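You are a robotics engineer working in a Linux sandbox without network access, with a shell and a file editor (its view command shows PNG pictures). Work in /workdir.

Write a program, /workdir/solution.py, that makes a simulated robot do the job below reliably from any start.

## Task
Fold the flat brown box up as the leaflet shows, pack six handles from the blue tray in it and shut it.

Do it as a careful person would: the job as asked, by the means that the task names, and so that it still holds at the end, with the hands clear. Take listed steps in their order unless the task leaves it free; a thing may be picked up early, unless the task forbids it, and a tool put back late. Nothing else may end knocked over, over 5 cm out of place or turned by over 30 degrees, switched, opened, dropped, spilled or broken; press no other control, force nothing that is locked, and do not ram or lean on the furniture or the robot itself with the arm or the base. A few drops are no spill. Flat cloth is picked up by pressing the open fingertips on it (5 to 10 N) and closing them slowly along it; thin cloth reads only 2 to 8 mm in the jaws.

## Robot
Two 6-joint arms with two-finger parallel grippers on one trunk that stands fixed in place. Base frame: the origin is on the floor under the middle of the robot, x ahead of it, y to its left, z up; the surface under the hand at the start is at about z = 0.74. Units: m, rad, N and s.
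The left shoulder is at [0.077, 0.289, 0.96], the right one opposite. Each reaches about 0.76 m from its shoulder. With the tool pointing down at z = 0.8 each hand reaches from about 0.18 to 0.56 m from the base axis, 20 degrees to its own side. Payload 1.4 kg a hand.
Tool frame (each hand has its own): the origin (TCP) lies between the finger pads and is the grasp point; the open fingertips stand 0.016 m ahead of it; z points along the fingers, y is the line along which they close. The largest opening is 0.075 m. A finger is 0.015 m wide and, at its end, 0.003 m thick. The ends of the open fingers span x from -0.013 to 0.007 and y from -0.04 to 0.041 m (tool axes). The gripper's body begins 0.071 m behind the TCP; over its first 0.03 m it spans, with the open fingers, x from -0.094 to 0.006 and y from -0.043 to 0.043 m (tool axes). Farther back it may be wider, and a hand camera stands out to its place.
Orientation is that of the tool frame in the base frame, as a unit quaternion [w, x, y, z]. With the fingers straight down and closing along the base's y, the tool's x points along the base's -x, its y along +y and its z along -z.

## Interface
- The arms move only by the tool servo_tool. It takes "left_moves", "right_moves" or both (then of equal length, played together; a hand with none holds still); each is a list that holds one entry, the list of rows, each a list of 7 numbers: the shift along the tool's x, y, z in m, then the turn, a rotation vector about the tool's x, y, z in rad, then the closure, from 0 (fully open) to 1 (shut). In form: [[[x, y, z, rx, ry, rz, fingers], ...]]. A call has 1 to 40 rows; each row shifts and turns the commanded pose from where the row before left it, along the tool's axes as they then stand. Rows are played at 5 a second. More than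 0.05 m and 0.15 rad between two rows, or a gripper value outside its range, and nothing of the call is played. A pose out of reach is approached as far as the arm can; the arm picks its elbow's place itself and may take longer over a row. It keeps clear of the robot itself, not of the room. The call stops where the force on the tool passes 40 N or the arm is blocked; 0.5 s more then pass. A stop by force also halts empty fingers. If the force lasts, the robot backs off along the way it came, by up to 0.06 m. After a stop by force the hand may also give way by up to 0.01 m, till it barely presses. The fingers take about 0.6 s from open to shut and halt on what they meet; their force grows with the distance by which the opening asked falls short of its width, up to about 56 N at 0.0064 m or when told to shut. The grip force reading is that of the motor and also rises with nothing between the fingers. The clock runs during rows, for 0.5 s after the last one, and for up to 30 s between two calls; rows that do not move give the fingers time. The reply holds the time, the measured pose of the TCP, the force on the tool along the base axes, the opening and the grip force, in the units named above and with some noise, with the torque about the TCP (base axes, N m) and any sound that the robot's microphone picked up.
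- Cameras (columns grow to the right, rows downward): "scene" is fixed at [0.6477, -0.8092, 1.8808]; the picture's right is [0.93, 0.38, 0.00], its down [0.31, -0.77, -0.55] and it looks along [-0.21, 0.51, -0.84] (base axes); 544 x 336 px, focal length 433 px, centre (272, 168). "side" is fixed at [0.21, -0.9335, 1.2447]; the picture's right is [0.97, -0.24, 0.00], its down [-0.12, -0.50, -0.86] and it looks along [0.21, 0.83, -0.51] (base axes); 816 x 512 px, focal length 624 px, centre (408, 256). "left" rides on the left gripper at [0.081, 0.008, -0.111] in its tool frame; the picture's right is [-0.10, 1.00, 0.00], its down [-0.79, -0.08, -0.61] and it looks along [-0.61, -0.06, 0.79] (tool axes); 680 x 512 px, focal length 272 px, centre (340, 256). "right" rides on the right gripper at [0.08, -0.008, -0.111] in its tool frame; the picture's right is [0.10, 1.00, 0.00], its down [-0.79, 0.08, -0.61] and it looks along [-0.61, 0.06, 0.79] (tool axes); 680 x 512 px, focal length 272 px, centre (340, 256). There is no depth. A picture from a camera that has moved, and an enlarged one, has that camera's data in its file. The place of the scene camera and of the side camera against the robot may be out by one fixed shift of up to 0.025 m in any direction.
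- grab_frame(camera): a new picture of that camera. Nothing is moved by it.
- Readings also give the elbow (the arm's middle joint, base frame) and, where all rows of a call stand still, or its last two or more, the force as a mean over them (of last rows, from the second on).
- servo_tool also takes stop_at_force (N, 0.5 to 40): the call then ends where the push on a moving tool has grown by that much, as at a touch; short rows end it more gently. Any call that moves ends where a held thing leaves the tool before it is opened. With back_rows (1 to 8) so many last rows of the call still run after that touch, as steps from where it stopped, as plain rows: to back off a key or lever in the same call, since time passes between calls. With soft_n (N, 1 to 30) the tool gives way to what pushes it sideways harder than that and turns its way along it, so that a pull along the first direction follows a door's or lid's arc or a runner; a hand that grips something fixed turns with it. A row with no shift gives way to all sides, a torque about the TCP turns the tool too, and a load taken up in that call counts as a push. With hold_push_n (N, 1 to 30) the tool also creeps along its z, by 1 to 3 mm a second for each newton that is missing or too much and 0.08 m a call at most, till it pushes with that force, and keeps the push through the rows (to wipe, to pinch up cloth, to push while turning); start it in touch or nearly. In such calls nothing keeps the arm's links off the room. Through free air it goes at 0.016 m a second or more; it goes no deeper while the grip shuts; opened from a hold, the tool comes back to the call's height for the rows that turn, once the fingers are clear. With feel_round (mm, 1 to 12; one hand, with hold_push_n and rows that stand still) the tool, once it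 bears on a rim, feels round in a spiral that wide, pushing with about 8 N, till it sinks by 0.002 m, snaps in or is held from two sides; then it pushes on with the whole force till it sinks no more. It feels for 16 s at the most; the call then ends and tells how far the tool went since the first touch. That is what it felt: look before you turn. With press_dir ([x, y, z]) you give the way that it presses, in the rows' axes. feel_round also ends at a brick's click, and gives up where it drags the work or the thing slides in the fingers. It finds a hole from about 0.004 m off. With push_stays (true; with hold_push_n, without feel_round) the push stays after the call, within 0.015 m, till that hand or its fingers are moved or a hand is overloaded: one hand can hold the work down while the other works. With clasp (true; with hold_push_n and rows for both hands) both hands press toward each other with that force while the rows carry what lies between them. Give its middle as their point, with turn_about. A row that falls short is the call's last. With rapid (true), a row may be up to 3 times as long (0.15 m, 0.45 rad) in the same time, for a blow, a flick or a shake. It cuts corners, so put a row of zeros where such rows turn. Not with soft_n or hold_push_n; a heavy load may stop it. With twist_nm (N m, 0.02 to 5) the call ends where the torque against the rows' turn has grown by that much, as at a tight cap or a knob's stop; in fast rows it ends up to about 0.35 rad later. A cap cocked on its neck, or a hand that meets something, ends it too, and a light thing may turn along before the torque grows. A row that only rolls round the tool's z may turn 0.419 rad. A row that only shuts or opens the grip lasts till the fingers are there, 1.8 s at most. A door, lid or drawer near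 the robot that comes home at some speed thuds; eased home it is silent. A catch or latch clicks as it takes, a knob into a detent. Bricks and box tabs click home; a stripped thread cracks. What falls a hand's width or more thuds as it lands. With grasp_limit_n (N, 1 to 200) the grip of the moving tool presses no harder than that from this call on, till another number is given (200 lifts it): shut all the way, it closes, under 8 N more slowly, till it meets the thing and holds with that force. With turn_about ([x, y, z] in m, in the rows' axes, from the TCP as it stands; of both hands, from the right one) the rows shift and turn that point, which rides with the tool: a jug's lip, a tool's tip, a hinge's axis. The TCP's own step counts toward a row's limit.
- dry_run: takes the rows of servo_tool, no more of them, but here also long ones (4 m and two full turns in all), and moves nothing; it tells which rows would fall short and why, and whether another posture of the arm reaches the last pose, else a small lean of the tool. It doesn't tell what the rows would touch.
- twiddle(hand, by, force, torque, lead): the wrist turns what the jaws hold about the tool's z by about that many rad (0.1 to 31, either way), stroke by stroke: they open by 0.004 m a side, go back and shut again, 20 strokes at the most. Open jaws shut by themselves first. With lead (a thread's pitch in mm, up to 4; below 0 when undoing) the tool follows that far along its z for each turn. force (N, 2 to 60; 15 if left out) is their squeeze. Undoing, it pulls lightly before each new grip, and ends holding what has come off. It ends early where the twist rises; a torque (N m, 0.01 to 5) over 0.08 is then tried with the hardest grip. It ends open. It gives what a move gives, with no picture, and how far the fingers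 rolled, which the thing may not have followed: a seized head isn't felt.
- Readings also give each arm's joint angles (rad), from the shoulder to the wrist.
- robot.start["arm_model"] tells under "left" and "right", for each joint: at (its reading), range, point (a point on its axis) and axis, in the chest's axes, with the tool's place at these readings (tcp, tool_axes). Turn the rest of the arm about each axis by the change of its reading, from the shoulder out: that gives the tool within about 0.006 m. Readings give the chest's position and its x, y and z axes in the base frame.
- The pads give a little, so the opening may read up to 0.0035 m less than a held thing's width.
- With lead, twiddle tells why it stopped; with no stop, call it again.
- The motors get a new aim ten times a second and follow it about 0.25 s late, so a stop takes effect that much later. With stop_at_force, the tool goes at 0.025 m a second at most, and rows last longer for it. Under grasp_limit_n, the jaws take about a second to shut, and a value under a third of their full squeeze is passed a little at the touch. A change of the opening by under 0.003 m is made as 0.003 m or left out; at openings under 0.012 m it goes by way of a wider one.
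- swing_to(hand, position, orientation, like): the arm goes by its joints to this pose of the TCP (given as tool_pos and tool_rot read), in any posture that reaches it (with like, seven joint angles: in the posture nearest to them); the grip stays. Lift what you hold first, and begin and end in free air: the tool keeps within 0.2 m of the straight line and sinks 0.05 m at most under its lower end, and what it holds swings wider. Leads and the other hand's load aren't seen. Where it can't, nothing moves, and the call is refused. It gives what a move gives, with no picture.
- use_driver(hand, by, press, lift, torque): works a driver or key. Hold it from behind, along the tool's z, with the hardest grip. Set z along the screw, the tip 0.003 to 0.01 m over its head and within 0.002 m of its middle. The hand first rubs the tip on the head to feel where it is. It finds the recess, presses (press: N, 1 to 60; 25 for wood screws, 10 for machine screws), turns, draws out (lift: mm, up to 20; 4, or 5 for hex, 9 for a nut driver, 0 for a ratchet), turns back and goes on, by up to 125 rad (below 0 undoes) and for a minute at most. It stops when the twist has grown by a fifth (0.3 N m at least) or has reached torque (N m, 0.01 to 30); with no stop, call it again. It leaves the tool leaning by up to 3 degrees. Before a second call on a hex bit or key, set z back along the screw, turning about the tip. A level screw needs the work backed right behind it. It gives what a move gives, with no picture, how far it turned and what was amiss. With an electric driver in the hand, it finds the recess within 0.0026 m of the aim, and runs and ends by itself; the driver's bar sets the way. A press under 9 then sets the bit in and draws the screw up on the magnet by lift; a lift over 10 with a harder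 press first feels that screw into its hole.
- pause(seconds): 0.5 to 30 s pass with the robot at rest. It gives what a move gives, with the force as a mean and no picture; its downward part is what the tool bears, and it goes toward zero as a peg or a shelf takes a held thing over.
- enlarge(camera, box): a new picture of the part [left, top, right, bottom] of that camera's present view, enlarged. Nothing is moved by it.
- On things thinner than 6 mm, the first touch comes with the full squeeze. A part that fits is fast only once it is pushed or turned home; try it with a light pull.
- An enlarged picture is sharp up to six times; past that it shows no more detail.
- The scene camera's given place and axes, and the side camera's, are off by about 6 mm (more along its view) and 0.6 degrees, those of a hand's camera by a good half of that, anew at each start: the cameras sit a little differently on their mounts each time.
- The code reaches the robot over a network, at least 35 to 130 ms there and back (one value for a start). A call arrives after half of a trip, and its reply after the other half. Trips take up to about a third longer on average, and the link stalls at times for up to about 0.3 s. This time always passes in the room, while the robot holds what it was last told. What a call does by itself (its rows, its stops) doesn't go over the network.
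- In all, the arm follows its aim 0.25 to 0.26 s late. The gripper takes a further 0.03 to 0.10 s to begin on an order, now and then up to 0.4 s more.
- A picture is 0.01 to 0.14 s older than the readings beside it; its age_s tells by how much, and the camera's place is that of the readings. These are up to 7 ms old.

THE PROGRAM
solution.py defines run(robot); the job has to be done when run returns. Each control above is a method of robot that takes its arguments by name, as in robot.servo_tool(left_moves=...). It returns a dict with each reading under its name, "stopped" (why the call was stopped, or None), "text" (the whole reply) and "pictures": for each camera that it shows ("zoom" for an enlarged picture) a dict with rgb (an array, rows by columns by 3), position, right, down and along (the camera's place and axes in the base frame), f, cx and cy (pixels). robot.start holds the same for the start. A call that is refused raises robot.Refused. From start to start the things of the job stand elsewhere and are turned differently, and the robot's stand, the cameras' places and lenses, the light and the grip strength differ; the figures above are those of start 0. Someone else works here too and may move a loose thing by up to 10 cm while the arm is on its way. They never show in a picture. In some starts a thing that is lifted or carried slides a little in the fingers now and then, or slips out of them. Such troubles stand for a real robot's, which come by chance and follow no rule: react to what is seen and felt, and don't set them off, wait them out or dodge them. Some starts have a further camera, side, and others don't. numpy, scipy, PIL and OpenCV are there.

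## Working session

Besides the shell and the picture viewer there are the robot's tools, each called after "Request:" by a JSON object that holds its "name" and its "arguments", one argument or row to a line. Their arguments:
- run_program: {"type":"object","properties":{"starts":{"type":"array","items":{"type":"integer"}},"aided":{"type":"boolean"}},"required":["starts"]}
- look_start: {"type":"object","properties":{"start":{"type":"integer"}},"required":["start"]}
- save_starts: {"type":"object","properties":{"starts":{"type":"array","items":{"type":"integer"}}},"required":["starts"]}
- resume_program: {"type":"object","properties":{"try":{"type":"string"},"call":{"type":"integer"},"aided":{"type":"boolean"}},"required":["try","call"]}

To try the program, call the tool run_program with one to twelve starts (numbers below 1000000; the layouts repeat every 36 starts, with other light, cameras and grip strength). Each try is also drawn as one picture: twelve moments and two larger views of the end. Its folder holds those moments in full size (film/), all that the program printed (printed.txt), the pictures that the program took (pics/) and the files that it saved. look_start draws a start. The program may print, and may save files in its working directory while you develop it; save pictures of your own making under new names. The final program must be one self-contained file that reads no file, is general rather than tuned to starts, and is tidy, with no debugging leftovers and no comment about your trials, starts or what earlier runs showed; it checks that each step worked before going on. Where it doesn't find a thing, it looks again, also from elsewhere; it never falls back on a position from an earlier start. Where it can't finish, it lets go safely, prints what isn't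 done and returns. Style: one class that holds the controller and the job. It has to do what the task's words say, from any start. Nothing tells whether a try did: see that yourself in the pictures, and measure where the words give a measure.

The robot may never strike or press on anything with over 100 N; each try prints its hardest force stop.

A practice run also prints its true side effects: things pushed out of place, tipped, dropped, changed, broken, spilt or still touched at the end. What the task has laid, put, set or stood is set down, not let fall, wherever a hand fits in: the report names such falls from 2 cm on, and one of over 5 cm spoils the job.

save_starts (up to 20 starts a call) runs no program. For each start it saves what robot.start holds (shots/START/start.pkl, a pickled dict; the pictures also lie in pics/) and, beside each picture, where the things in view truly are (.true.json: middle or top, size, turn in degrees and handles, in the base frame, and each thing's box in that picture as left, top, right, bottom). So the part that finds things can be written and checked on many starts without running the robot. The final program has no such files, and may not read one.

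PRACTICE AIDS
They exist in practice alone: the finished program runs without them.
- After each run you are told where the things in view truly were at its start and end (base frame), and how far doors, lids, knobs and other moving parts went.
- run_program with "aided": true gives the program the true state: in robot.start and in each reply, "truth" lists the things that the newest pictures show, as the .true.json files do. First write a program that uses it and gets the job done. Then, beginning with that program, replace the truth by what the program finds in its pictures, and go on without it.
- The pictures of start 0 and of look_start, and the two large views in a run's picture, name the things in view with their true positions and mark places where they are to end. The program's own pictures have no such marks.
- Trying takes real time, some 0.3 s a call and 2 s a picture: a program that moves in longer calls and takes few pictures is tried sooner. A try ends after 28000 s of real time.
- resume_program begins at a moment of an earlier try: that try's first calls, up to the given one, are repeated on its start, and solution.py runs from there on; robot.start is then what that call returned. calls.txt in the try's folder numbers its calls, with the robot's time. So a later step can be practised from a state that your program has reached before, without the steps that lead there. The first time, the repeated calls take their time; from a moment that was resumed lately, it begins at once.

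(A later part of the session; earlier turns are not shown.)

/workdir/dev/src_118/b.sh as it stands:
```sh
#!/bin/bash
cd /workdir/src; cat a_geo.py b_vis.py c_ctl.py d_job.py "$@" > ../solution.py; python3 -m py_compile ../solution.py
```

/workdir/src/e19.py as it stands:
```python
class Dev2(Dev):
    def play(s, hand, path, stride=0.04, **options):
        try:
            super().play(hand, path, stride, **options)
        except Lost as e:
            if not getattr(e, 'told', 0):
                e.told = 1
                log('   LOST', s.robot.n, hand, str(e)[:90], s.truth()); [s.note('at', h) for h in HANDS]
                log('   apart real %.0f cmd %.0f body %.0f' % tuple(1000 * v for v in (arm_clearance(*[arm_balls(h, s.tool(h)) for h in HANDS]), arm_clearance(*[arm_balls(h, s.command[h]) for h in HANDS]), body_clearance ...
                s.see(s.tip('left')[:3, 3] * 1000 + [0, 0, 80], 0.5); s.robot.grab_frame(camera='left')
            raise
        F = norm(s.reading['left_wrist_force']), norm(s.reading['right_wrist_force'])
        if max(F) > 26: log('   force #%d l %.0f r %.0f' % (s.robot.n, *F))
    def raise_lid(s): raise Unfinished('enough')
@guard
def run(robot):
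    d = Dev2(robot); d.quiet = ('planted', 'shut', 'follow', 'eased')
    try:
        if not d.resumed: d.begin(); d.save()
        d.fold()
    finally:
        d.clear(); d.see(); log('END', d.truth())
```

```bash
cd /workdir; cat src/d_job.py | sed -n 1,400p
```

```text
    # ------------------------------------------------------------ where the fingers go

    @staticmethod
    def crease(name, along=0.0):
        """A frame on the table under a panel's crease, with x pointing out over the panel."""
        panel = PANELS[name]
        return pose(panel['point'] * [1, 1, 0], rot(UP * panel['way'])) @ pose(mm(0, along, 0))

    def fingers_at(self, name, stance, x, z, roll, width=0):
        """Puts the inner fingertip at (x, z) in a crease's frame, and the outer one roll degrees above it.

        A stance is a place along the crease, the side that the hand faces and its lean along the crease.
        Gives the tip pose, the inner fingertip's place and the opening.
        """
        (along, side, lean), R = stance, rot([0, -rad(roll), 0])
        crease = self.crease(name, along)
        middle = mm(x, 0, z + 6 * abs(np.sin(rad(lean)))) + R @ mm(width / 2, 0, 0)
        return crease @ pose(middle, R @ rot([rad(lean), 0, 0]) @ axes(-UP, [0, side, 0])), move(crease, mm(x, 0, z)), width

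    def reach(self, hand, name, spots, leans, keys, **more):
        """The stances at a crease in which a hand may go through the keys (x, z, roll and perhaps the opening)."""
        return Reach(hand, list(itertools.product(spots, (1, -1), leans)),
                     lambda stance: [self.fingers_at(name, stance, *key)[0] for key in keys],
                     lambda stance: abs(stance[2]) / 150 + abs(stance[0] - spots[0]) / 1000,
                     **dict(dict(card=self.card([NAMES[k] for k in carried_by(name)]), loaded=slice(1, None)), **more))

    def press_on(self, hand, tip, force):
        """Comes down slowly on something from just above it, and pushes with a force (box frame)."""
        force, height = A(force, float), (self.tip(hand)[2, 3] - tip[2, 3]) * 1000
        first = force * min(1, 9 / norm(force))
        self.go(hand, *[self.aim(hand, raised(tip, z)) for z in (10, 6, 3, 0, -3, -6) if z < height],
                *[self.aim(hand, tip, first * share) for share in (0.6, 1, 1)])
        if norm(force) > 9:
            self.go(hand, self.aim(hand, tip, (first + force) / 2), self.aim(hand, tip, force), rest=1)

    # ------------------------------------------------------------ holding and moving the box

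    def pin_reach(self, spots, force, sweep=({},), leans=((0, 12), (0, 23), (0, 33), (-15, 20), (-15, 32), (-10, 40), (-25, 25))):
        def tip(option):
            spot, lean, heading = option
            R = axes([-np.tan(rad(lean[0])), -np.tan(rad(lean[1])), -1], [np.cos(rad(heading)), np.sin(rad(heading)), 0])
            return pose(mm(*spot, 2.8 + 6 * abs(R[2, 0]) + 2.6 * abs(R[2, 1])), R)

        inland = {spot: move(self.B, mm(*spot, 0))[0] - self.table_edge for spot in spots}
        spots = [spot for spot in spots if inland[spot] >= min(0.022, max(inland.values()))]
        return Reach('left', list(itertools.product(spots, leans, (90, 135, 180, 225))),
                     lambda option: [tip(option), raised(tip(option), 45)], lambda option: norm(option[1]) / 400,
                     np.vstack([self.card(**angles) for angles in sweep]), None, force, slice(1))

    def rim_reach(self, keys=(), force=14):
        """The ways to hold the box down by its front wall's rim."""
        return self.reach('left', 'front', (0,), (0, -12, 12, -22, 22), ((-4, 53, -48), (6, 98, -48), *keys),
                          card=self.card(NAMES), force=(0, -force / 4, -force), loaded=slice(1))

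    def pin(self, reach, option):
        """Holds the box down with the left hand's shut fingertips."""
        (tip, above), self.holder = reach.poses(option)[:2], 'left'
        self.approach('left', above, 0)
        self.look('left')
        self.settle('left', raised(tip, 14))
        self.press_on('left', tip, reach.force)
        self.note('pinned', 'left')
        if norm(difference(self.tip('left'), tip)[:3]) > 0.013:
            raise Lost('the fingertips have slid off the box')

    def unpin(self):
        self.lift_off('left', 60)
        self.park('left')
        self.doubt(3, 1.5)

    def standing_sides(self):
        return [name for name in ('far side', 'near side') if self.angles[name] > 70]

    def hold_reach(self, hand, walls, spots, leans, places=(), force=(0, 0, 0), sweep=()):
        def tip(option):
            angle, middle = self.angles[option[0]], -3.4 if option[0] == 'front' else 0
            return self.fingers_at(option[0], option[1:], middle + 21 * np.cos(rad(angle)), 21, angle - 90)[0]

        return Reach(hand, list(itertools.product(walls, spots, (1, -1), leans)),
                     lambda option: [tip(option), raised(tip(option), 45)]
                     + [inv(self.B) @ place_pose(place) @ tip(option) for place in places],
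                     lambda option: abs(option[3]) / 300 + abs(option[1] - spots[0]) / 500,
                     np.vstack([self.card(FRONT if 'front' in walls else walls, **angles) for angles in sweep or [{}]]), 2, force, slice(1))

    def hold(self, reach, option):
        """Takes a wall between the fingers."""
        hand = self.holder = reach.hand
        self.approach(hand, raised(reach.poses(option)[0], 55), 36)
        self.look(hand)
        self.settle(hand, reach.poses(option)[0])
        self.grip(hand, 0, grasp_limit_n=50)
        self.note('hold', hand)
        if not 1 < self.gap(hand) < 12:
            raise Lost('no wall between the fingers')
        # A side wall of the locked box stays as it is left, and would catch a wing if it leant in.
        self.angles[option[0]] = 88.5 if self.clicks and 'side' in option[0] else 90
        self.grasp[hand] = reach.poses(option)[0]
        self.go(hand, self.aim(hand, self.grasp[hand]), rest=1)

    def let_go(self, hand, height=55):
        self.go(hand, self.aim(hand, self.tip(hand)))
        if 1 < self.gap(hand) < 30:
            self.grip(hand, 30)
        self.lift_off(hand, height)
        self.doubt(3, 1.5)

    def carry(self, place):
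        """Draws the box over the table to another place: by a side wall, or else under a fingertip."""
        start, walls = self.state[-3:].copy(), self.standing_sides()
        count = int(norm((place - start) * [1, 1, 0.2]) / 0.01) + 1
        along = lambda tip: [inv(self.B) @ place_pose(start + (place - start) * k / count) @ tip for k in range(count + 1)]
        if walls:
            reach = self.hold_reach('right', walls, (0, 20, -20), (0, -8, 8), [place])
            self.hold(reach, self.choose(reach))
            self.go('right', *[self.aim('right', tip) for tip in along(self.grasp['right'])], rest=1)
            self.state[-3:] = place
            self.settle('right', self.grasp['right'])
            self.let_go('right')
        else:
            at = lambda pitch: pose(mm(0, -20, 2.8 + pitch / 10), rot([0, -rad(pitch), 0]) @ axes(-UP, [-1, 0, 0]))
            tips = along(at(self.choose(Reach('right', (0, 12, 24, 36), lambda pitch: along(at(pitch)), lambda pitch: pitch / 200))))
            force = 8 * (0.4 * unit(tips[-1][:3, 3] - tips[0][:3, 3]) - UP)
            self.approach('right', raised(tips[0], 50), 0)
            self.look('right')
            self.settle('right', raised(tips[0], 14))
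            self.press_on('right', tips[0], [0, 0, -8])
            self.go('right', *[self.aim('right', tip, force) for tip in tips])
            for _ in range(2):
                self.follow('right', tips[-1], tips[-1][:3, 3], 0, force, 2)
            self.lift_off('right', 70)
            self.state[-3:] = place
        self.doubt(6, 3)
        self.look('right', reaches=ROUGH)
        self.note('off', 'right', 'carried', np.round(self.state[-3:] * [1000, 1000, 57.3]))

    # ------------------------------------------------------------ the side walls

    def side_reaches(self, name):
        """Nipping a side wall up, pushing it over, and holding the blank down meanwhile."""
        k = np.sign(PANELS[name]['point'][0])
        return [self.reach('right', name, (0, 25, -25), (0, -10, 10), ((-20, 40, -2, 75), (-20, 3, 26, 66))),
                self.reach('right', name, (0, 20, -20), (0, 10 * k, 20 * k),
                           ((53, 45, -4, -64), (50, 0, -4, -64), (20, 38, -2, -40), (-32, 14, 0, -40)), force=(-6 * k, 0, -3)),
                self.pin_reach(list(itertools.product((0, -20 * k, -40 * k), (45, 66, 84))), (2 * k, 0, -17),
                               [{name: angle} for angle in (60, 90, 115, 140)])]

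    def nip_side(self, name, reach):
        """One finger stands on the base, the other grips the flat wall's edge, and a roll of the hand bends it up."""
        def press(width, roll, force=19.5):
            tip, at, _ = self.fingers_at(name, stance, -20, 2.8, roll, width)
            push = self.crease(name)[:3, :3] @ [far * max(roll, 0) / 200 - 0.07, 0, -1]
            return self.aim('right', tip, push * force, at + (tip[:3, 3] - at) * 0.7 * (roll < 0))

        stance, far = self.choose(reach), 'far' in name
        level = -3.3 if far else -2.2  # the pressing arm bends, which lifts the finger that is farther from the robot
        hover = lambda z: self.fingers_at(name, stance, -20, z, level, FULL_WIDTH)[0]
        self.approach('right', hover(40), FULL_WIDTH)
        self.look('right')
        self.settle('right', hover(12))
        self.go('right', *[self.aim('right', hover(z)) for z in (9, 6, 3, 0, -3, -5)],
                *[press(FULL_WIDTH, level, force) for force in (7, 13, 19.5)], rest=1)
        self.note('planted', 'right', name)
        self.go('right', press(68, level), width=60 - 6 * far, rest=1, grasp_limit_n=17 - 3 * far)
        self.note('shut', 'right', name)
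        self.play('right', [(press(68 - roll / 8, roll), self.width['right']) for roll in (5, 12, 19, 25, 29)]
                  + [(press(70, roll, force), 70) for roll, force in ((26, 17), (14, 12), (6, 6))])
        aslant = self.fingers_at(name, stance, -75, 50, 12, FULL_WIDTH)[0]
        self.go('right', *[self.toward('right', tip) for tip in (hover(20), hover(40), aslant)], width=FULL_WIDTH, rest=1)
        self.doubt(3, 1.5)
        self.look('right', [name])
        self.note('off', 'right', 'nipped')

    def lying_sides(self):
        return [name for name in SIDES if self.angles[name] < 77]

    def next_side(self):
        """Works on a side wall that the hands have room for; the flat blank is moved only if they lack it."""
        reaches = self.side_reaches(self.lying_sides()[0])
        if self.standing_sides():
            self.arrange(WALL_STATION)
        elif self.shunned or self.cramped(reaches):
            self.arrange(WALL_STATION, reaches=reaches[2:], slack=0.01)
        self.fold_side(min(self.lying_sides(), key=lambda name: self.cramped(self.side_reaches(name))))

    def fold_side(self, name):
        """The left hand holds the blank down, while a right finger lifts a side wall's edge and folds it over."""
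        nipping, pushing, pinning = self.side_reaches(name)
        if self.angles[name] < 9:
            return self.nip_side(name, nipping)
        crease = self.crease(name)[:3, :3]
        stance, spot = self.choose_both(pushing, pinning, lambda stance, spot: (spot[0][1] - stance[0] * crease[1, 1]) / 400)
        finger = lambda x, z, roll=-4, width=64: self.fingers_at(name, stance, x, z, roll, -width)[:2]
        push = lambda x, z, inward, up: self.aim('right', finger(x, z)[0], crease @ [-inward, 0, up], finger(x, z)[1])
        edge = lambda angle, below: (48 * np.cos(rad(angle)), max(0, 48 * np.sin(rad(angle)) - below))
        self.approach('right', finger(edge(self.angles[name], 0)[0] + 6, edge(self.angles[name], -25)[1])[0], 64)
        self.pin(pinning, spot)
        self.look('right')
        angle = self.angles[name]
        x, z = edge(angle, 12)
        self.settle('right', finger(x + 5, z + 9)[0])
        self.go('right', *[push(x + 5, z + rise, 0, 0) for rise in (5, 2, -1)], push(x + 4, z, 0, -3 * (z == 0)))
        if angle < 45:
            self.go('right', *[push(x, z, inward, -2.5 * (z == 0)) for inward in (2, 4, 5.5, 5.5)],
                    *[push(*edge(a, 48 * np.sin(rad(angle)) - z), 5.5, 1) for a in np.linspace(angle, 55, 6)[1:]])
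            self.note('st', 'right', 'lifted')
            self.angles[name] = 65
            self.doubt(3, 1.5)
            self.look('right', [name])
            if self.angles[name] < 35:
                raise Lost('the wall has not come up')
        for a, below, inward in ((62, 8, 4), (76, 11, 4.5), (90, 12, 5)):
            if a > self.angles[name]:
                self.follow('right', *finger(*edge(a, below), -2, 40), 40, crease @ [-inward, 0, 0])
        for a, force in ((105, 4.8), (120, 5.5), (133, 7), (143, 9), (144, 9.5)):
            self.follow('right', *finger(*behind((37,), (a,), 0, -100), 0, 40), 40, crease @ A([-np.sin(rad(a)), 0, np.cos(rad(a))]) * force, 3)
        self.note('st', 'right', 'over')
        self.wait(4)
        self.go('right', *[self.aim('right', finger(*behind((39,), (a,), 0, -100), 0, 40)[0], [0, 0, -force])
                           for a, force in ((140, 4), (130, 2), (115, 0), (95, 0), (72, 0))])
        self.lift_off('right', 55)
        self.unpin()
        self.angles[name] = 82
        self.look('right', [name])
        self.note('off', 'right', name)

    # ------------------------------------------------------------ the ears, the wings and the flap

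    def pinch(self, name, grasp, angle, **angles):
        """The tip pose that pinches a tab which is folded to this angle: at a point, facing a side and with a lean."""
        (point, side, lean), out, way = grasp, rot(UP * PANELS[name]['way'])[:, 0], A([*PINCHES[name][1], 0])
        M, c, s = panel_poses(np.eye(4), dict(self.angles, **angles, **{name: angle}))[name], np.cos(rad(lean)), np.sin(rad(lean))
        return M @ pose(mm(*point, 1.4), axes(way * c - out * s, side * (out * c + way * s)))

    def twist_reach(self, name, leads, ends, **angles):
        """The ways to pinch a tab, with the jaws turned ahead of it by a lead, and to turn it to one of the ends."""
        def poses(option):
            grasp, lead, end = option
            tips = [turn_about(pivot, shaft * rad(angle)) @ flat[grasp] for angle in np.linspace(now + lead, end, 7)]
            return [tips[0] @ pose(mm(0, 0, -45))] + tips

        (points, _, leans), now = PINCHES[name], self.angles[name]
        parent = panel_poses(np.eye(4), dict(self.angles, **angles))[PANELS[name]['parent']]
        pivot, shaft = move(parent, PANELS[name]['point']), parent[:3, :3] @ PANELS[name]['axis']
        flat = {grasp: self.pinch(name, grasp, 0, **angles) for grasp in itertools.product(points, (1, -1), leans)}
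        return Reach('right', list(itertools.product(flat, leads, ends)), poses,
                     lambda option: abs(option[0][2] - leans[0]) / 400 + option[1] / 120 + np.interp(ends[0] - option[2], (0, 7, 17, 77), (0, 0.1, 0.4, 0.7)),
                     self.card([name], **angles), None, (0, 0, -12 * (name in EARS)), slice(1, None), 0.001)

    def twist(self, name, twisting, pinning, **held):
        """The left hand holds the box down, while the right one pinches a tab and turns it past where it is to rest."""
        (grasp, lead, end), spot = self.choose_both(twisting, pinning)
        start = self.angles[name] + lead
        at = lambda angle, **angles: self.pinch(name, grasp, angle, **angles)
        before = lambda back: pose(at(self.angles[name])[:3, 3], at(start)[:3, :3]) @ pose(mm(0, 0, -back))
        self.park('left')
        self.approach('right', before(50), 36)
        self.pin(pinning, spot)
        self.look('right')
        self.settle('right', before(30))
        self.settle('right', before(0))
        self.grip('right', 0, grasp_limit_n=40)
        self.note('pinch', 'right', name)
        pinched, rest = self.gap('right') > 1, self.angles[name]
        if pinched:
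            bent = lambda angle: {hinge: np.interp(angle, [start, start + 40], [self.angles[hinge], held[hinge]]) for hinge in held}
            turn = lambda a, b, step: [self.aim('right', at(angle, **bent(angle)), twisting.force) for angle in np.r_[a:b:step, b]]
            self.go('right', *turn(start, end, 7.5))
            self.wait(5)
            self.note('over', 'right', name)
            rest = max(rest, 0.64 * (end - 13))
            self.go('right', *turn(end, max(rest, start), -8), self.aim('right', at(max(rest, start))), rest=1)
        self.grip('right', 25)
        self.go('right', *[self.toward('right', self.tip('right') @ pose(mm(0, 0, -back))) for back in (6, 25, 45)], rest=1)
        self.angles[name] = rest
        self.unpin()
        self.look('right', [name])
        self.angles[name] = min(self.angles[name], rest if pinched else np.inf)
        self.note('off', 'right', name)

    def ear_reaches(self, name):
        return [self.twist_reach(name, (0, 15), (157, 150), **{PANELS[name]['parent']: 88}),
                self.pin_reach(((0, 160), (-55, 160), (-35, 163), (55, 160), (0, 135), (-55, 135)), (0, 0, -12))]

    def fold_ear(self, name):
        self.arrange(WALL_STATION, [(-88, 73), (-88, -73)] if 'near' in name else [(-58, 163)])
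        self.twist(name, *self.ear_reaches(name), **{PANELS[name]['parent']: 88})

    def wing_reaches(self, name):
        """Twisting a wing, and holding the box down meanwhile: by its base as long as it is empty."""
        spots, leans = list(itertools.product((0, -25, 25), (15, -5, 35))), ((0, 12), (0, 23), (-15, 20), (-28, 14))
        return [self.twist_reach(name, (0, 10, 20), (157, 151, *range(140, int(self.angles[name]) + 70, -10))),
                self.pin_reach(spots, (0, 0, -13), leans=leans) if self.empty == SLOTS else self.rim_reach()]

    def fold_wing(self, name):
        """A wing turns farther than the wrist, so it may take two goes; the near one needs room beside the trunk."""
        if 'far' in name:
            self.arrange(LID_STATION)
        elif self.shunned or self.cramped(self.wing_reaches(name)):
            self.arrange(WING_STATION, reaches=self.wing_reaches(name)[1:], slack=0.015)
        self.twist(name, *self.wing_reaches(name))

    def fold_flap(self):
        self.arrange(LID_STATION)
        held = dict(back=self.angles['back'] - 8, lid=self.angles['lid'] - 7)
        self.twist('flap', self.twist_reach('flap', (0, 10), (100,), **held), self.rim_reach(), **held)

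    # ------------------------------------------------------------ the front wall

    def front_reaches(self, keys, curls, **more):
        walls = [name for name in ('near side', 'far side') if move(self.B, PANELS[name]['point'])[0] > self.table_edge]
        return [self.reach('left', 'front', (10,), (0, -12, 12, -20), keys, **more),
                self.hold_reach('right', walls, (0, 22, -22), (0, -10, 10, -20, 20), force=(0, 0, -19),
                                sweep=[dict(front=92, rim=curl, inner=curl) for curl in curls])]

    def raise_reaches(self):
        return self.front_reaches(((115, 8, -42), (87, 7, -42), (0, 73, -36)), (9,), checked=1, force=(0, -4, 0))

    def push_front(self, stance, front, rim, inner, short, roll, force):
        """One step with the shut fingers behind the inner wall."""
        total = rad(front + rim + inner)
        place = self.fingers_at('front', stance, *behind((48.2, 6.8, 45), (front, rim, inner), short, roll), roll)
        self.follow('left', *place, force * A([0, -np.sin(total), np.cos(total)]))

    def raise_front(self):
        """The right hand tips the box, so that the left one gets under the front wall and can stand it up."""
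        self.arrange(WALL_STATION, swept=[(u, 200) for u in (-30, -10, 10)], reaches=self.raise_reaches()[:1], slack=0.09)
        pushing, holding = self.raise_reaches()
        stance, wall = self.choose_both(pushing, holding)
        at = lambda x, z, roll=-42: self.fingers_at('front', stance, x, z, roll)[0]
        self.hold(holding, wall)
        self.approach('left', raised(at(115, 8), 40), 0)
        self.look('left')
        self.settle('left', at(115, 8))
        self.go('right', self.aim('right', turn_about(mm(0, -330, 0), [rad(4), 0, 0]) @ self.grasp['right']), rest=1)
        self.go('left', *[self.aim('left', at(x, 7)) for x in (100, 87)])
        self.press_on('right', self.grasp['right'], [0, 0, -19])
        for front in (18, 28, 42, 58, 74, 88):
            self.push_front(stance, front, 9, 7, np.interp(front, [18, 60], [15, 25]), np.interp(front, [20, 90], [-42, -36]), 1.5)
        self.note('st', 'left')
        self.go('left', *[self.aim('left', at(x, z)) for x, z in ((20, 72), (55, 62), (85, 75), (90, 110))], rest=1)
        self.let_go('right')
        self.angles['front'] = 42
        self.look('left', ['front'])
        self.note('off', 'left')

    def roll_reaches(self):
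        """Rolling the inner wall over, holding the box meanwhile, and squeezing the wall shut."""
        return [*self.front_reaches(((60, 70, -40), (-15, 73, -36, 40), (-31, 40, -22, 38)), (9, 20, 32, 45), card=self.card(FRONT), force=(0, -6, -6)),
                self.reach('left', 'front', (10,), (0, -12, 12, -20), ((-28, 16, 0, 30), (-8, 9, 0, 10), (-8, 60, -10, 10)), card=self.card(FRONT))]

    def roll_front(self):
        """Stands the front wall up, rolls the inner wall over the ears and squeezes its tabs into their slots."""
        self.arrange(LID_STATION, swept=[(u, 100) for u in (-30, -10, 10)], reaches=self.roll_reaches()[::2])
        rolling, holding, squeezing = self.roll_reaches()
        worth = {choice.option: choice.worth for choice in self.rate(squeezing, np.inf)}
        stance, wall = self.choose_both(rolling, holding, lambda stance, wall: -min(worth[stance], 0))
        jaws = lambda x, z, roll, outer: self.fingers_at('front', stance, x, z, roll, (outer - x) / np.cos(rad(roll)))
        self.hold(holding, wall)
        front, rim, inner = (self.angles[name] for name in ('front', 'rim', 'inner'))
        curled = rim + inner > 70
        x, z = behind((48.2, 6.8, 45), (front, rim, inner), 25, -40)
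        tip, _, width = jaws(-12, 62, -20, 52) if curled else jaws(x + 14, z - 2, -40, x + 14)
        self.approach('left', pose(mm(0, 0 if curled else 20, 40)) @ tip, width)
        self.look('left')
        self.press_on('right', self.grasp['right'], [0, 0, -19])
        self.settle('left', tip)
        if curled:
            for key, inward in (((-20, 58, -22, 36), 1.5), ((-27, 55, -26, 20), 2.5), ((-31, 52, -29, 9), 3.5)):
                self.follow('left', *jaws(*key), A([0, -inward, -1]), grasp_limit_n=50)
        else:
            for angle in (*np.arange(front + 6, 84, 15), 90):
                self.push_front(stance, angle, max(rim, 9), max(inner, 7), 25, np.interp(angle, [20, 90], [-42, -36]), 1.5)
            for _ in range(2):
                self.push_front(stance, 90, max(rim, 25), max(inner, 10), 23, -36, 5.5)
        for x, z, roll, outer, inward, down in ROLL_OVER[4 * curled:]:
            self.follow('left', *jaws(x, z, roll, outer), A([0, -inward, -down]), 7, grasp_limit_n=50)
        self.note('st', 'left')
        self.extra['left'][:2] = 0
        self.follow('left', *jaws(*ROLL_OVER[-1][:4]), A([0, -1.5, -8.5]), 4)
        self.let_go('right')
        self.park('right')
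        self.note('save')
        self.lock_front(stance)

    def lock_front(self, stance):
        """Squeezes the doubled front wall till its tabs stand over their slots; a slackening grip draws them in."""
        jaws = lambda x, z, roll, outer: self.fingers_at('front', stance, x, z, roll, (outer - x) / np.cos(rad(roll)))
        for x, z, roll, outer, down in SQUEEZE:
            self.follow('left', *jaws(x, z, roll, outer), A([0, -1, -down]), 4, grasp_limit_n=50)
        self.note('st', 'left')
        for width, height, down in ((20, 9, 14), (14, 17, 17), (14, 17, 20)):
            upright = jaws(-3.4, height, 0, -3.4)[0]
            self.go('left', self.aim('left', self.centred(upright), [0, 0, -1]), width=width, rest=2)
            self.grip('left', 0, rest=3, grasp_limit_n=200)
            self.go('left', self.aim('left', self.centred(upright), [0, 0, -down]), rest=2)
            self.note('st', 'left', self.clicks)
            for limit in (18, 12, 8):
                self.grip('left', 0, rest=4, grasp_limit_n=limit)
                self.note('st', 'left', limit, self.clicks)
```

```bash
cd /workdir; sed -i 's/def raise_lid(s): raise Unfinished/def fold_ear(s, name): raise Unfinished/' src/e19.py; bash src/b.sh x_dev.py e19.py; cat dev/mock.py; sed -n 715,773p src/d_job.py
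(OMP_NUM_THREADS=1 nice -n 19 python3 dev/mock.py "[3,14,20,22,25,34,35,2,4,13]" > /tmp/mock1.txt 2>&1 &)
```

```text
import sys,os,pickle,time
os.chdir('/tmp'); exec(''.join(open('/workdir/src/'+f).read() for f in ('a_geo.py','b_vis.py','c_ctl.py','d_job.py')))
log=print
L=pickle.load(open('/workdir/dev/lay.pkl','rb'))
class Fake:
    class Refused(Exception): pass
    def __init__(s,i): s.start=pickle.load(open('/workdir/shots/%d/start.pkl'%i,'rb')); s.r=dict(s.start,stopped=None,text=''); s.n=s.rows=s.pics=0; s.low=2.2
    def servo_tool(s,**k):
        s.n+=1
        for h in HANDS:
            for row in k.get(h+'_moves',[[]])[0]:
                w,x,y,z=s.r[h+'_tool_rot']; T=pose(s.r[h+'_tool_pos'],Rotation.from_quat([x,y,z,w]).as_matrix())@pose(row[:3],rot(row[3:6])); s.rows+=1
                assert norm(row[:3])<=.05 and norm(row[3:6])<=.15
                r=posture(h,T)['room']
                if r<-0.1: s.bad=min(getattr(s,'bad',0),r)
                s.r[h+'_tool_pos']=T[:3,3]; s.r[h+'_tool_rot']=np.roll(Rotation.from_matrix(T[:3,:3]).as_quat(),1); s.r[h+'_finger_gap']=max(s.low,75*(1-row[6]))/1000
        return dict(s.r,text='click' if k.get('grasp_limit_n')==200 else '')
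    def pause(s,**k): return dict(s.r)
    def grab_frame(s,camera): s.pics+=1; return s.start
class Mock(BoxPacker):
    def note(s,tag,hand=None,*w):
        if getattr(s.robot,'bad',0): print('   OUT',s.step,tag,round(s.robot.bad,2)); s.robot.bad=0
        if tag=='choose':
            r,f=float(w[1].split()[1]),min(float(w[1].split()[3]),float((w[1].split()+[0,99])[5])-12)
            if r<0.14 or f<-4 or V and any(k in s.step for k in sys.argv[2].split(',')): print('  ',s.step,hand,*w)
        elif tag in('arrange','tight','lost'): print('  ',s.step,tag,*w)
        elif tag=='plan' and w[-1][0]<0.2: print('  ',*w)
    def repeat(s,f,t,done,hinges,step,*a): s.step=step.__name__+' '+str(a[0] if a and isinstance(a[0],str) else ''); super().repeat(f,t,done,hinges,step,*a)
    def pin(s,*a):
        try: super().pin(*a)
        except Lost: pass
    def nip_side(s,name,reach): super().nip_side(name,reach); s.angles[name]=14
    def picture(s,hand):
        if hand not in s.mount: s.mount[hand]=inv(pose(s.robot.start[hand+'_tool_pos'],Rotation.from_quat(np.roll(s.robot.start[hand+'_tool_rot'],-1)).as_matrix()))@camera_pose(s.robot.start['pictures'][hand]); s.wood[hand]=wood_colour(colours(s.robot.start['pictures'][hand])); VIEW[hand]=super().picture(hand)
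        s.robot.pics+=1; return dict(VIEW[hand],tool=s.measured(hand))
    def interpret(s,views,place,hinges,reaches):
        state=np.r_[np.zeros(6*len(views)),s.state]
        if s.step=='cal': state[-3:]=s.l['place']
        return dict(state=state,cover=s.cover,angles=s.angles,share=.9,good=100,score=1,hinges=hinges)
    def survey(s):
        super().survey()
        l=s.l; P=MAP[...,:2].astype(np.float32); free=np.ones(MAP.shape[:2],np.uint8); cell=lambda Q: np.int32(((Q[:,:2]-MAP[0,0,:2])/MAP_STEP)[:,::-1])
        cv2.fillConvexPoly(free,cell(l['tray']),0); free[(MAP[...,0]>l['xmax']+float(os.environ.get('XM',0.012)))&(MAP[...,1]<0.02)]=0; free[MAP[...,1]<-0.62]=0
        s.table_edge=max([.23]+[e for e in (.275,.325,.37) if e<l['place'][0]-0.123]); s.free=(cv2.distanceTransform(free,2,5)-cv2.distanceTransform(1-free,2,5))*MAP_STEP
    def pack_handle(s,h,slot):
        s.robot.low=26; super().pack_handle(h,slot); s.robot.low=2.2
        H[:]=[g for g in H if norm(g[:2]-h[:2])>.005]+[np.r_[move(s.B,mm(*slot,17)),s.state[-1]]]
find_handles=lambda view,C: list(H)
V=len(sys.argv)>2
for i in eval(sys.argv[1]):
    VIEW={}; r=Fake(i); d=Mock(r); d.l=L[i]; d.step='cal'; H=[np.r_[h[:3],rad(h[3]%180-90)] for h in L[i]['H']]; print(i,np.round(L[i]['place']*[1000,1000,57.3]))
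    t=time.time(); exec(os.environ.get('DO','d.begin(); d.fold(); d.pack(); r.low=2; d.shut(); d.clear()')); print('   calls',r.n,'rows',r.rows,'pics',r.pics,'%.0f s'%(time.time()-t),flush=True)
                raise Unfinished(failure)
            try:
                step(*arguments)
            except Lost as trouble:
                self.note('lost', None, trouble)
                self.shunned.update(self.chosen)
                self.clear()
                self.inspect(hinges)
            self.note('save')
        self.shunned.clear()

    def clear(self):
        """Lets go of the box, with the hand that holds it last, and takes both hands away."""
        for leave in (lambda hand: self.tip(hand)[2, 3] < 0.11 and self.let_go(hand, 80), self.park):
            for hand in sorted(HANDS, key=lambda hand: hand == self.holder) * 2:
                try:
                    leave(hand)
                except Lost:
                    self.note('lost', None, 'while clearing')

    def begin(self):
        self.inspect(())
        for hand, views in CALIBRATION.items():
            self.repeat('the blank is not seen well enough', 3, lambda: hand in self.calibrated, (), self.calibrate, hand, *views)
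        self.survey()

    def fold(self):
        up = lambda name, angle: lambda: self.angles[name] > angle
        for left in (1, 0):
            self.repeat('a side wall does not stay up', 12, lambda: len(self.lying_sides()) <= left, SIDES, self.next_side)
        for name in EARS:
            self.repeat('the %s does not stay in' % name, 5, up(name, 84), PANELS[name]['chain'], self.fold_ear, name)
        self.repeat('the front wall is not raised', 4, up('front', 28), FRONT[:3], self.raise_front)
        self.repeat('the front wall is not locked', 5, lambda: self.angles['front'] > 80 and self.clicks, FRONT[:3], self.roll_front)
        self.angles.update(LOCKED)
        self.repeat('the back wall is not raised', 4, up('back', 25), LID, self.raise_lid)
        self.crease_lid(85)

    def crease_lid(self, least):
        for name in WINGS:
            self.repeat('the %s does not stay in' % name, 6, lambda: self.angles[name] > least, PANELS[name]['chain'], self.fold_wing, name)
        self.repeat('the flap is not creased', 4, lambda: self.angles['flap'] > 42, LID, self.fold_flap)

    def pack(self):
        self.repeat('not all six handles are in the box', 18, lambda: not self.empty, (), self.pack_next)

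    def shut(self):
        self.repeat('the lid is not shut', 5, lambda: self.lid_angle() > 172, LID + WINGS, self.shut_lid)
        self.repeat('the lid stays a little ajar', 2, lambda: self.lid_angle() > 176, LID, self.press_lid)

    def work(self):
        try:
            for stage in (self.begin, self.fold, self.pack, self.shut):
                stage()
            print('The box is folded, holds the six handles and is shut.')
        except (Unfinished, Lost, self.robot.Refused) as failure:
            print('The job is not done: %s.' % failure)
        finally:
            self.clear()
```

Request:
{"name": "run_program", "arguments": {
  "starts": [32,33],
  "aided": true
}}

```text
start 32: the program ran to its end; ended at 414 s after 234 calls; force stops 0; side effects: none; picture: runs/124_start32/film.png
truly, at the start (base frame, m): flat brown box middle [0.307, -0.24, 0.741], turned -168.0 degrees; handle middle [0.331, 0.043, 0.757], turned -94.0 degrees; flat brown box inside top [0.308, -0.242, 0.743], turned -168.0 degrees; handle middle [0.501, 0.049, 0.757], turned -90.0 degrees; handle middle [0.328, 0.115, 0.757], turned -84.0 degrees; handle middle [0.416, 0.046, 0.757], turned -83.0 degrees; handle middle [0.413, 0.118, 0.757], turned -91.0 degrees; handle middle [0.498, 0.121, 0.757], turned -80.0 degrees; flat brown box front wall middle [0.286, -0.142, 0.741], turned to -0.0 degrees (shut 90.0, open 0.0); flat brown box left side middle [0.415, -0.217, 0.741], turned to 0.0 degrees (shut 90.0, open 0.0); flat brown box left front ear middle [0.393, -0.117, 0.741], turned to -0.0 degrees (shut 90.0, open 0.0); flat brown box wall top middle [0.28, -0.115, 0.741], turned to -0.0 degrees (shut 90.0, open 0.0); flat brown box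 inner wall middle [0.274, -0.089, 0.741], turned to 0.0 degrees (shut 90.0, open 0.0); flat brown box back wall middle [0.329, -0.339, 0.741], turned to -0.0 degrees (shut 90.0, open 0.0); flat brown box left back ear middle [0.436, -0.315, 0.741], turned to 0.0 degrees (shut 90.0, open 0.0); flat brown box right side middle [0.199, -0.264, 0.741], turned to 0.0 degrees (shut 90.0, open 0.0)
truly, at the end (base frame, m): flat brown box middle [0.371, -0.204, 0.742], turned 179.0 degrees; handle middle [0.331, 0.043, 0.757], turned -94.0 degrees; flat brown box inside top [0.371, -0.205, 0.743], turned 179.0 degrees; handle middle [0.501, 0.049, 0.757], turned -90.0 degrees; handle middle [0.328, 0.115, 0.757], turned -84.0 degrees; handle middle [0.416, 0.046, 0.757], turned -83.0 degrees; handle middle [0.413, 0.118, 0.757], turned -91.0 degrees; handle middle [0.498, 0.121, 0.757], turned -80.0 degrees; flat brown box right back ear middle [0.279, -0.302, 0.765], turned to -0.4 degrees (shut 90.0, open 0.0); flat brown box right lid wing middle [0.267, -0.401, 0.742], turned to 0.1 degrees (shut 90.0, open 0.0); flat brown box right side middle [0.281, -0.202, 0.765], turned to 82.5 degrees (shut 90.0, open 0.0); flat brown box back wall middle [0.369, -0.304, 0.742], turned to -0.1 degrees (shut 90.0, open 0.0); flat brown box lid middle [0.367, -0.4, 0.741], turned to 0.1 degrees (shut 90.0, open 0.0); flat brown box left back ear middle [0.459, -0.306, 0.765], turned to -0.6 degrees (shut 90.0, open 0.0); flat brown box lid flap middle [0.366, -0.491, 0.742], turned to 0.0 degrees (shut 90.0, open 0.0); flat brown box left side middle [0.461, -0.205, 0.765], turned to 81.5 degrees (shut 90.0, open 0.0)
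truly, parts that move: flat brown box front wall turns from 90 (shut) to 0 (open) degrees: -0 at the start, -0 to 1.8 on the way, 0.2 at the end; flat brown box left side turns from 90 (shut) to 0 (open) degrees: 0 at the start, 0 to 139.5 on the way, 81.5 at the end; flat brown box left front ear turns from 90 (shut) to 0 (open) degrees: -0 at the start, -0.7 to 0.1 on the way, -0.7 at the end; flat brown box wall top turns from 90 (shut) to 0 (open) degrees: -0 at the start, -0 to 0.1 on the way, 0.1 at the end; flat brown box inner wall turns from 90 (shut) to 0 (open) degrees: 0 at the start, 0 to 0 on the way, 0 at the end; flat brown box back wall turns from 90 (shut) to 0 (open) degrees: -0 at the start, -1.1 to 0.2 on the way, -0.1 at the end; flat brown box left back ear turns from 90 (shut) to 0 (open) degrees: 0 at the start, -7.1 to 0.3 on the way, -0.6 at the end; flat brown box right side turns from 90 (shut) to 0 (open) degrees: 0 at the start, 0 to 141.5 on the way, 82.5 at the end

start 33: the program ran to its end; ended at 265 s after 146 calls; force stops 0; side effects: none; picture: runs/124_start33/film.png
truly, at the start (base frame, m): flat brown box middle [0.481, -0.303, 0.741], turned 154.0 degrees; handle middle [0.615, 0.054, 0.757], turned -99.0 degrees; flat brown box inside top [0.481, -0.304, 0.743], turned 154.0 degrees; handle middle [0.594, -0.015, 0.757], turned -109.0 degrees; handle middle [0.513, 0.009, 0.757], turned -102.0 degrees; handle middle [0.452, 0.102, 0.757], turned -103.0 degrees; handle middle [0.431, 0.034, 0.757], turned -113.0 degrees; handle middle [0.534, 0.078, 0.757], turned -110.0 degrees; flat brown box right side middle [0.382, -0.255, 0.741], turned to 0.0 degrees (shut 90.0, open 0.0); flat brown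 box right front ear middle [0.426, -0.163, 0.741], turned to -0.0 degrees (shut 90.0, open 0.0); flat brown box right back ear middle [0.338, -0.345, 0.741], turned to 0.0 degrees (shut 90.0, open 0.0); flat brown box front wall middle [0.525, -0.212, 0.741], turned to -0.0 degrees (shut 90.0, open 0.0); flat brown box wall top middle [0.537, -0.187, 0.741], turned to -0.0 degrees (shut 90.0, open 0.0); flat brown box inner wall middle [0.549, -0.163, 0.741], turned to 0.0 degrees (shut 90.0, open 0.0); flat brown box back wall middle [0.438, -0.394, 0.741], turned to -0.0 degrees (shut 90.0, open 0.0); flat brown box right lid wing middle [0.305, -0.439, 0.741], turned to 0.0 degrees (shut 90.0, open 0.0)
truly, at the end (base frame, m): flat brown box middle [0.364, -0.215, 0.742], turned 178.0 degrees; handle middle [0.615, 0.054, 0.757], turned -99.0 degrees; flat brown box inside top [0.364, -0.216, 0.743], turned 178.0 degrees; handle middle [0.594, -0.015, 0.757], turned -109.0 degrees; handle middle [0.513, 0.009, 0.757], turned -102.0 degrees; handle middle [0.452, 0.102, 0.757], turned -103.0 degrees; handle middle [0.431, 0.034, 0.757], turned -113.0 degrees; handle middle [0.534, 0.078, 0.757], turned -110.0 degrees; flat brown box right back ear middle [0.27, -0.311, 0.765], turned to -1.0 degrees (shut 90.0, open 0.0); flat brown box right side middle [0.274, -0.211, 0.765], turned to 81.5 degrees (shut 90.0, open 0.0); flat brown box right lid wing middle [0.257, -0.41, 0.741], turned to -0.0 degrees (shut 90.0, open 0.0); flat brown box back wall middle [0.361, -0.315, 0.742], turned to -0.1 degrees (shut 90.0, open 0.0); flat brown box lid middle [0.357, -0.411, 0.741], turned to 0.1 degrees (shut 90.0, open 0.0); flat brown box left back ear middle [0.451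, -0.318, 0.765], turned to -0.7 degrees (shut 90.0, open 0.0); flat brown box left side middle [0.455, -0.218, 0.765], turned to 81.2 degrees (shut 90.0, open 0.0); flat brown box lid flap middle [0.354, -0.502, 0.742], turned to 0.0 degrees (shut 90.0, open 0.0)
truly, parts that move: flat brown box right side turns from 90 (shut) to 0 (open) degrees: 0 at the start, 0 to 140 on the way, 81.5 at the end; flat brown box right front ear turns from 90 (shut) to 0 (open) degrees: -0 at the start, -7.8 to -0 on the way, -1 at the end; flat brown box right back ear turns from 90 (shut) to 0 (open) degrees: 0 at the start, -8 to 0.2 on the way, -1 at the end; flat brown box front wall turns from 90 (shut) to 0 (open) degrees: -0 at the start, -0 to 2.7 on the way, 0.2 at the end; flat brown box wall top turns from 90 (shut) to 0 (open) degrees: -0 at the start, -0 to 0.1 on the way, 0.1 at the end; flat brown box inner wall turns from 90 (shut) to 0 (open) degrees: 0 at the start, 0 to 0.1 on the way, 0.1 at the end; flat brown box back wall turns from 90 (shut) to 0 (open) degrees: -0 at the start, -1.7 to 0.1 on the way, -0.1 at the end; flat brown box right lid wing turns from 90 (shut) to 0 (open) degrees: 0 at the start, 0 to 0 on the way, -0 at the end
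```

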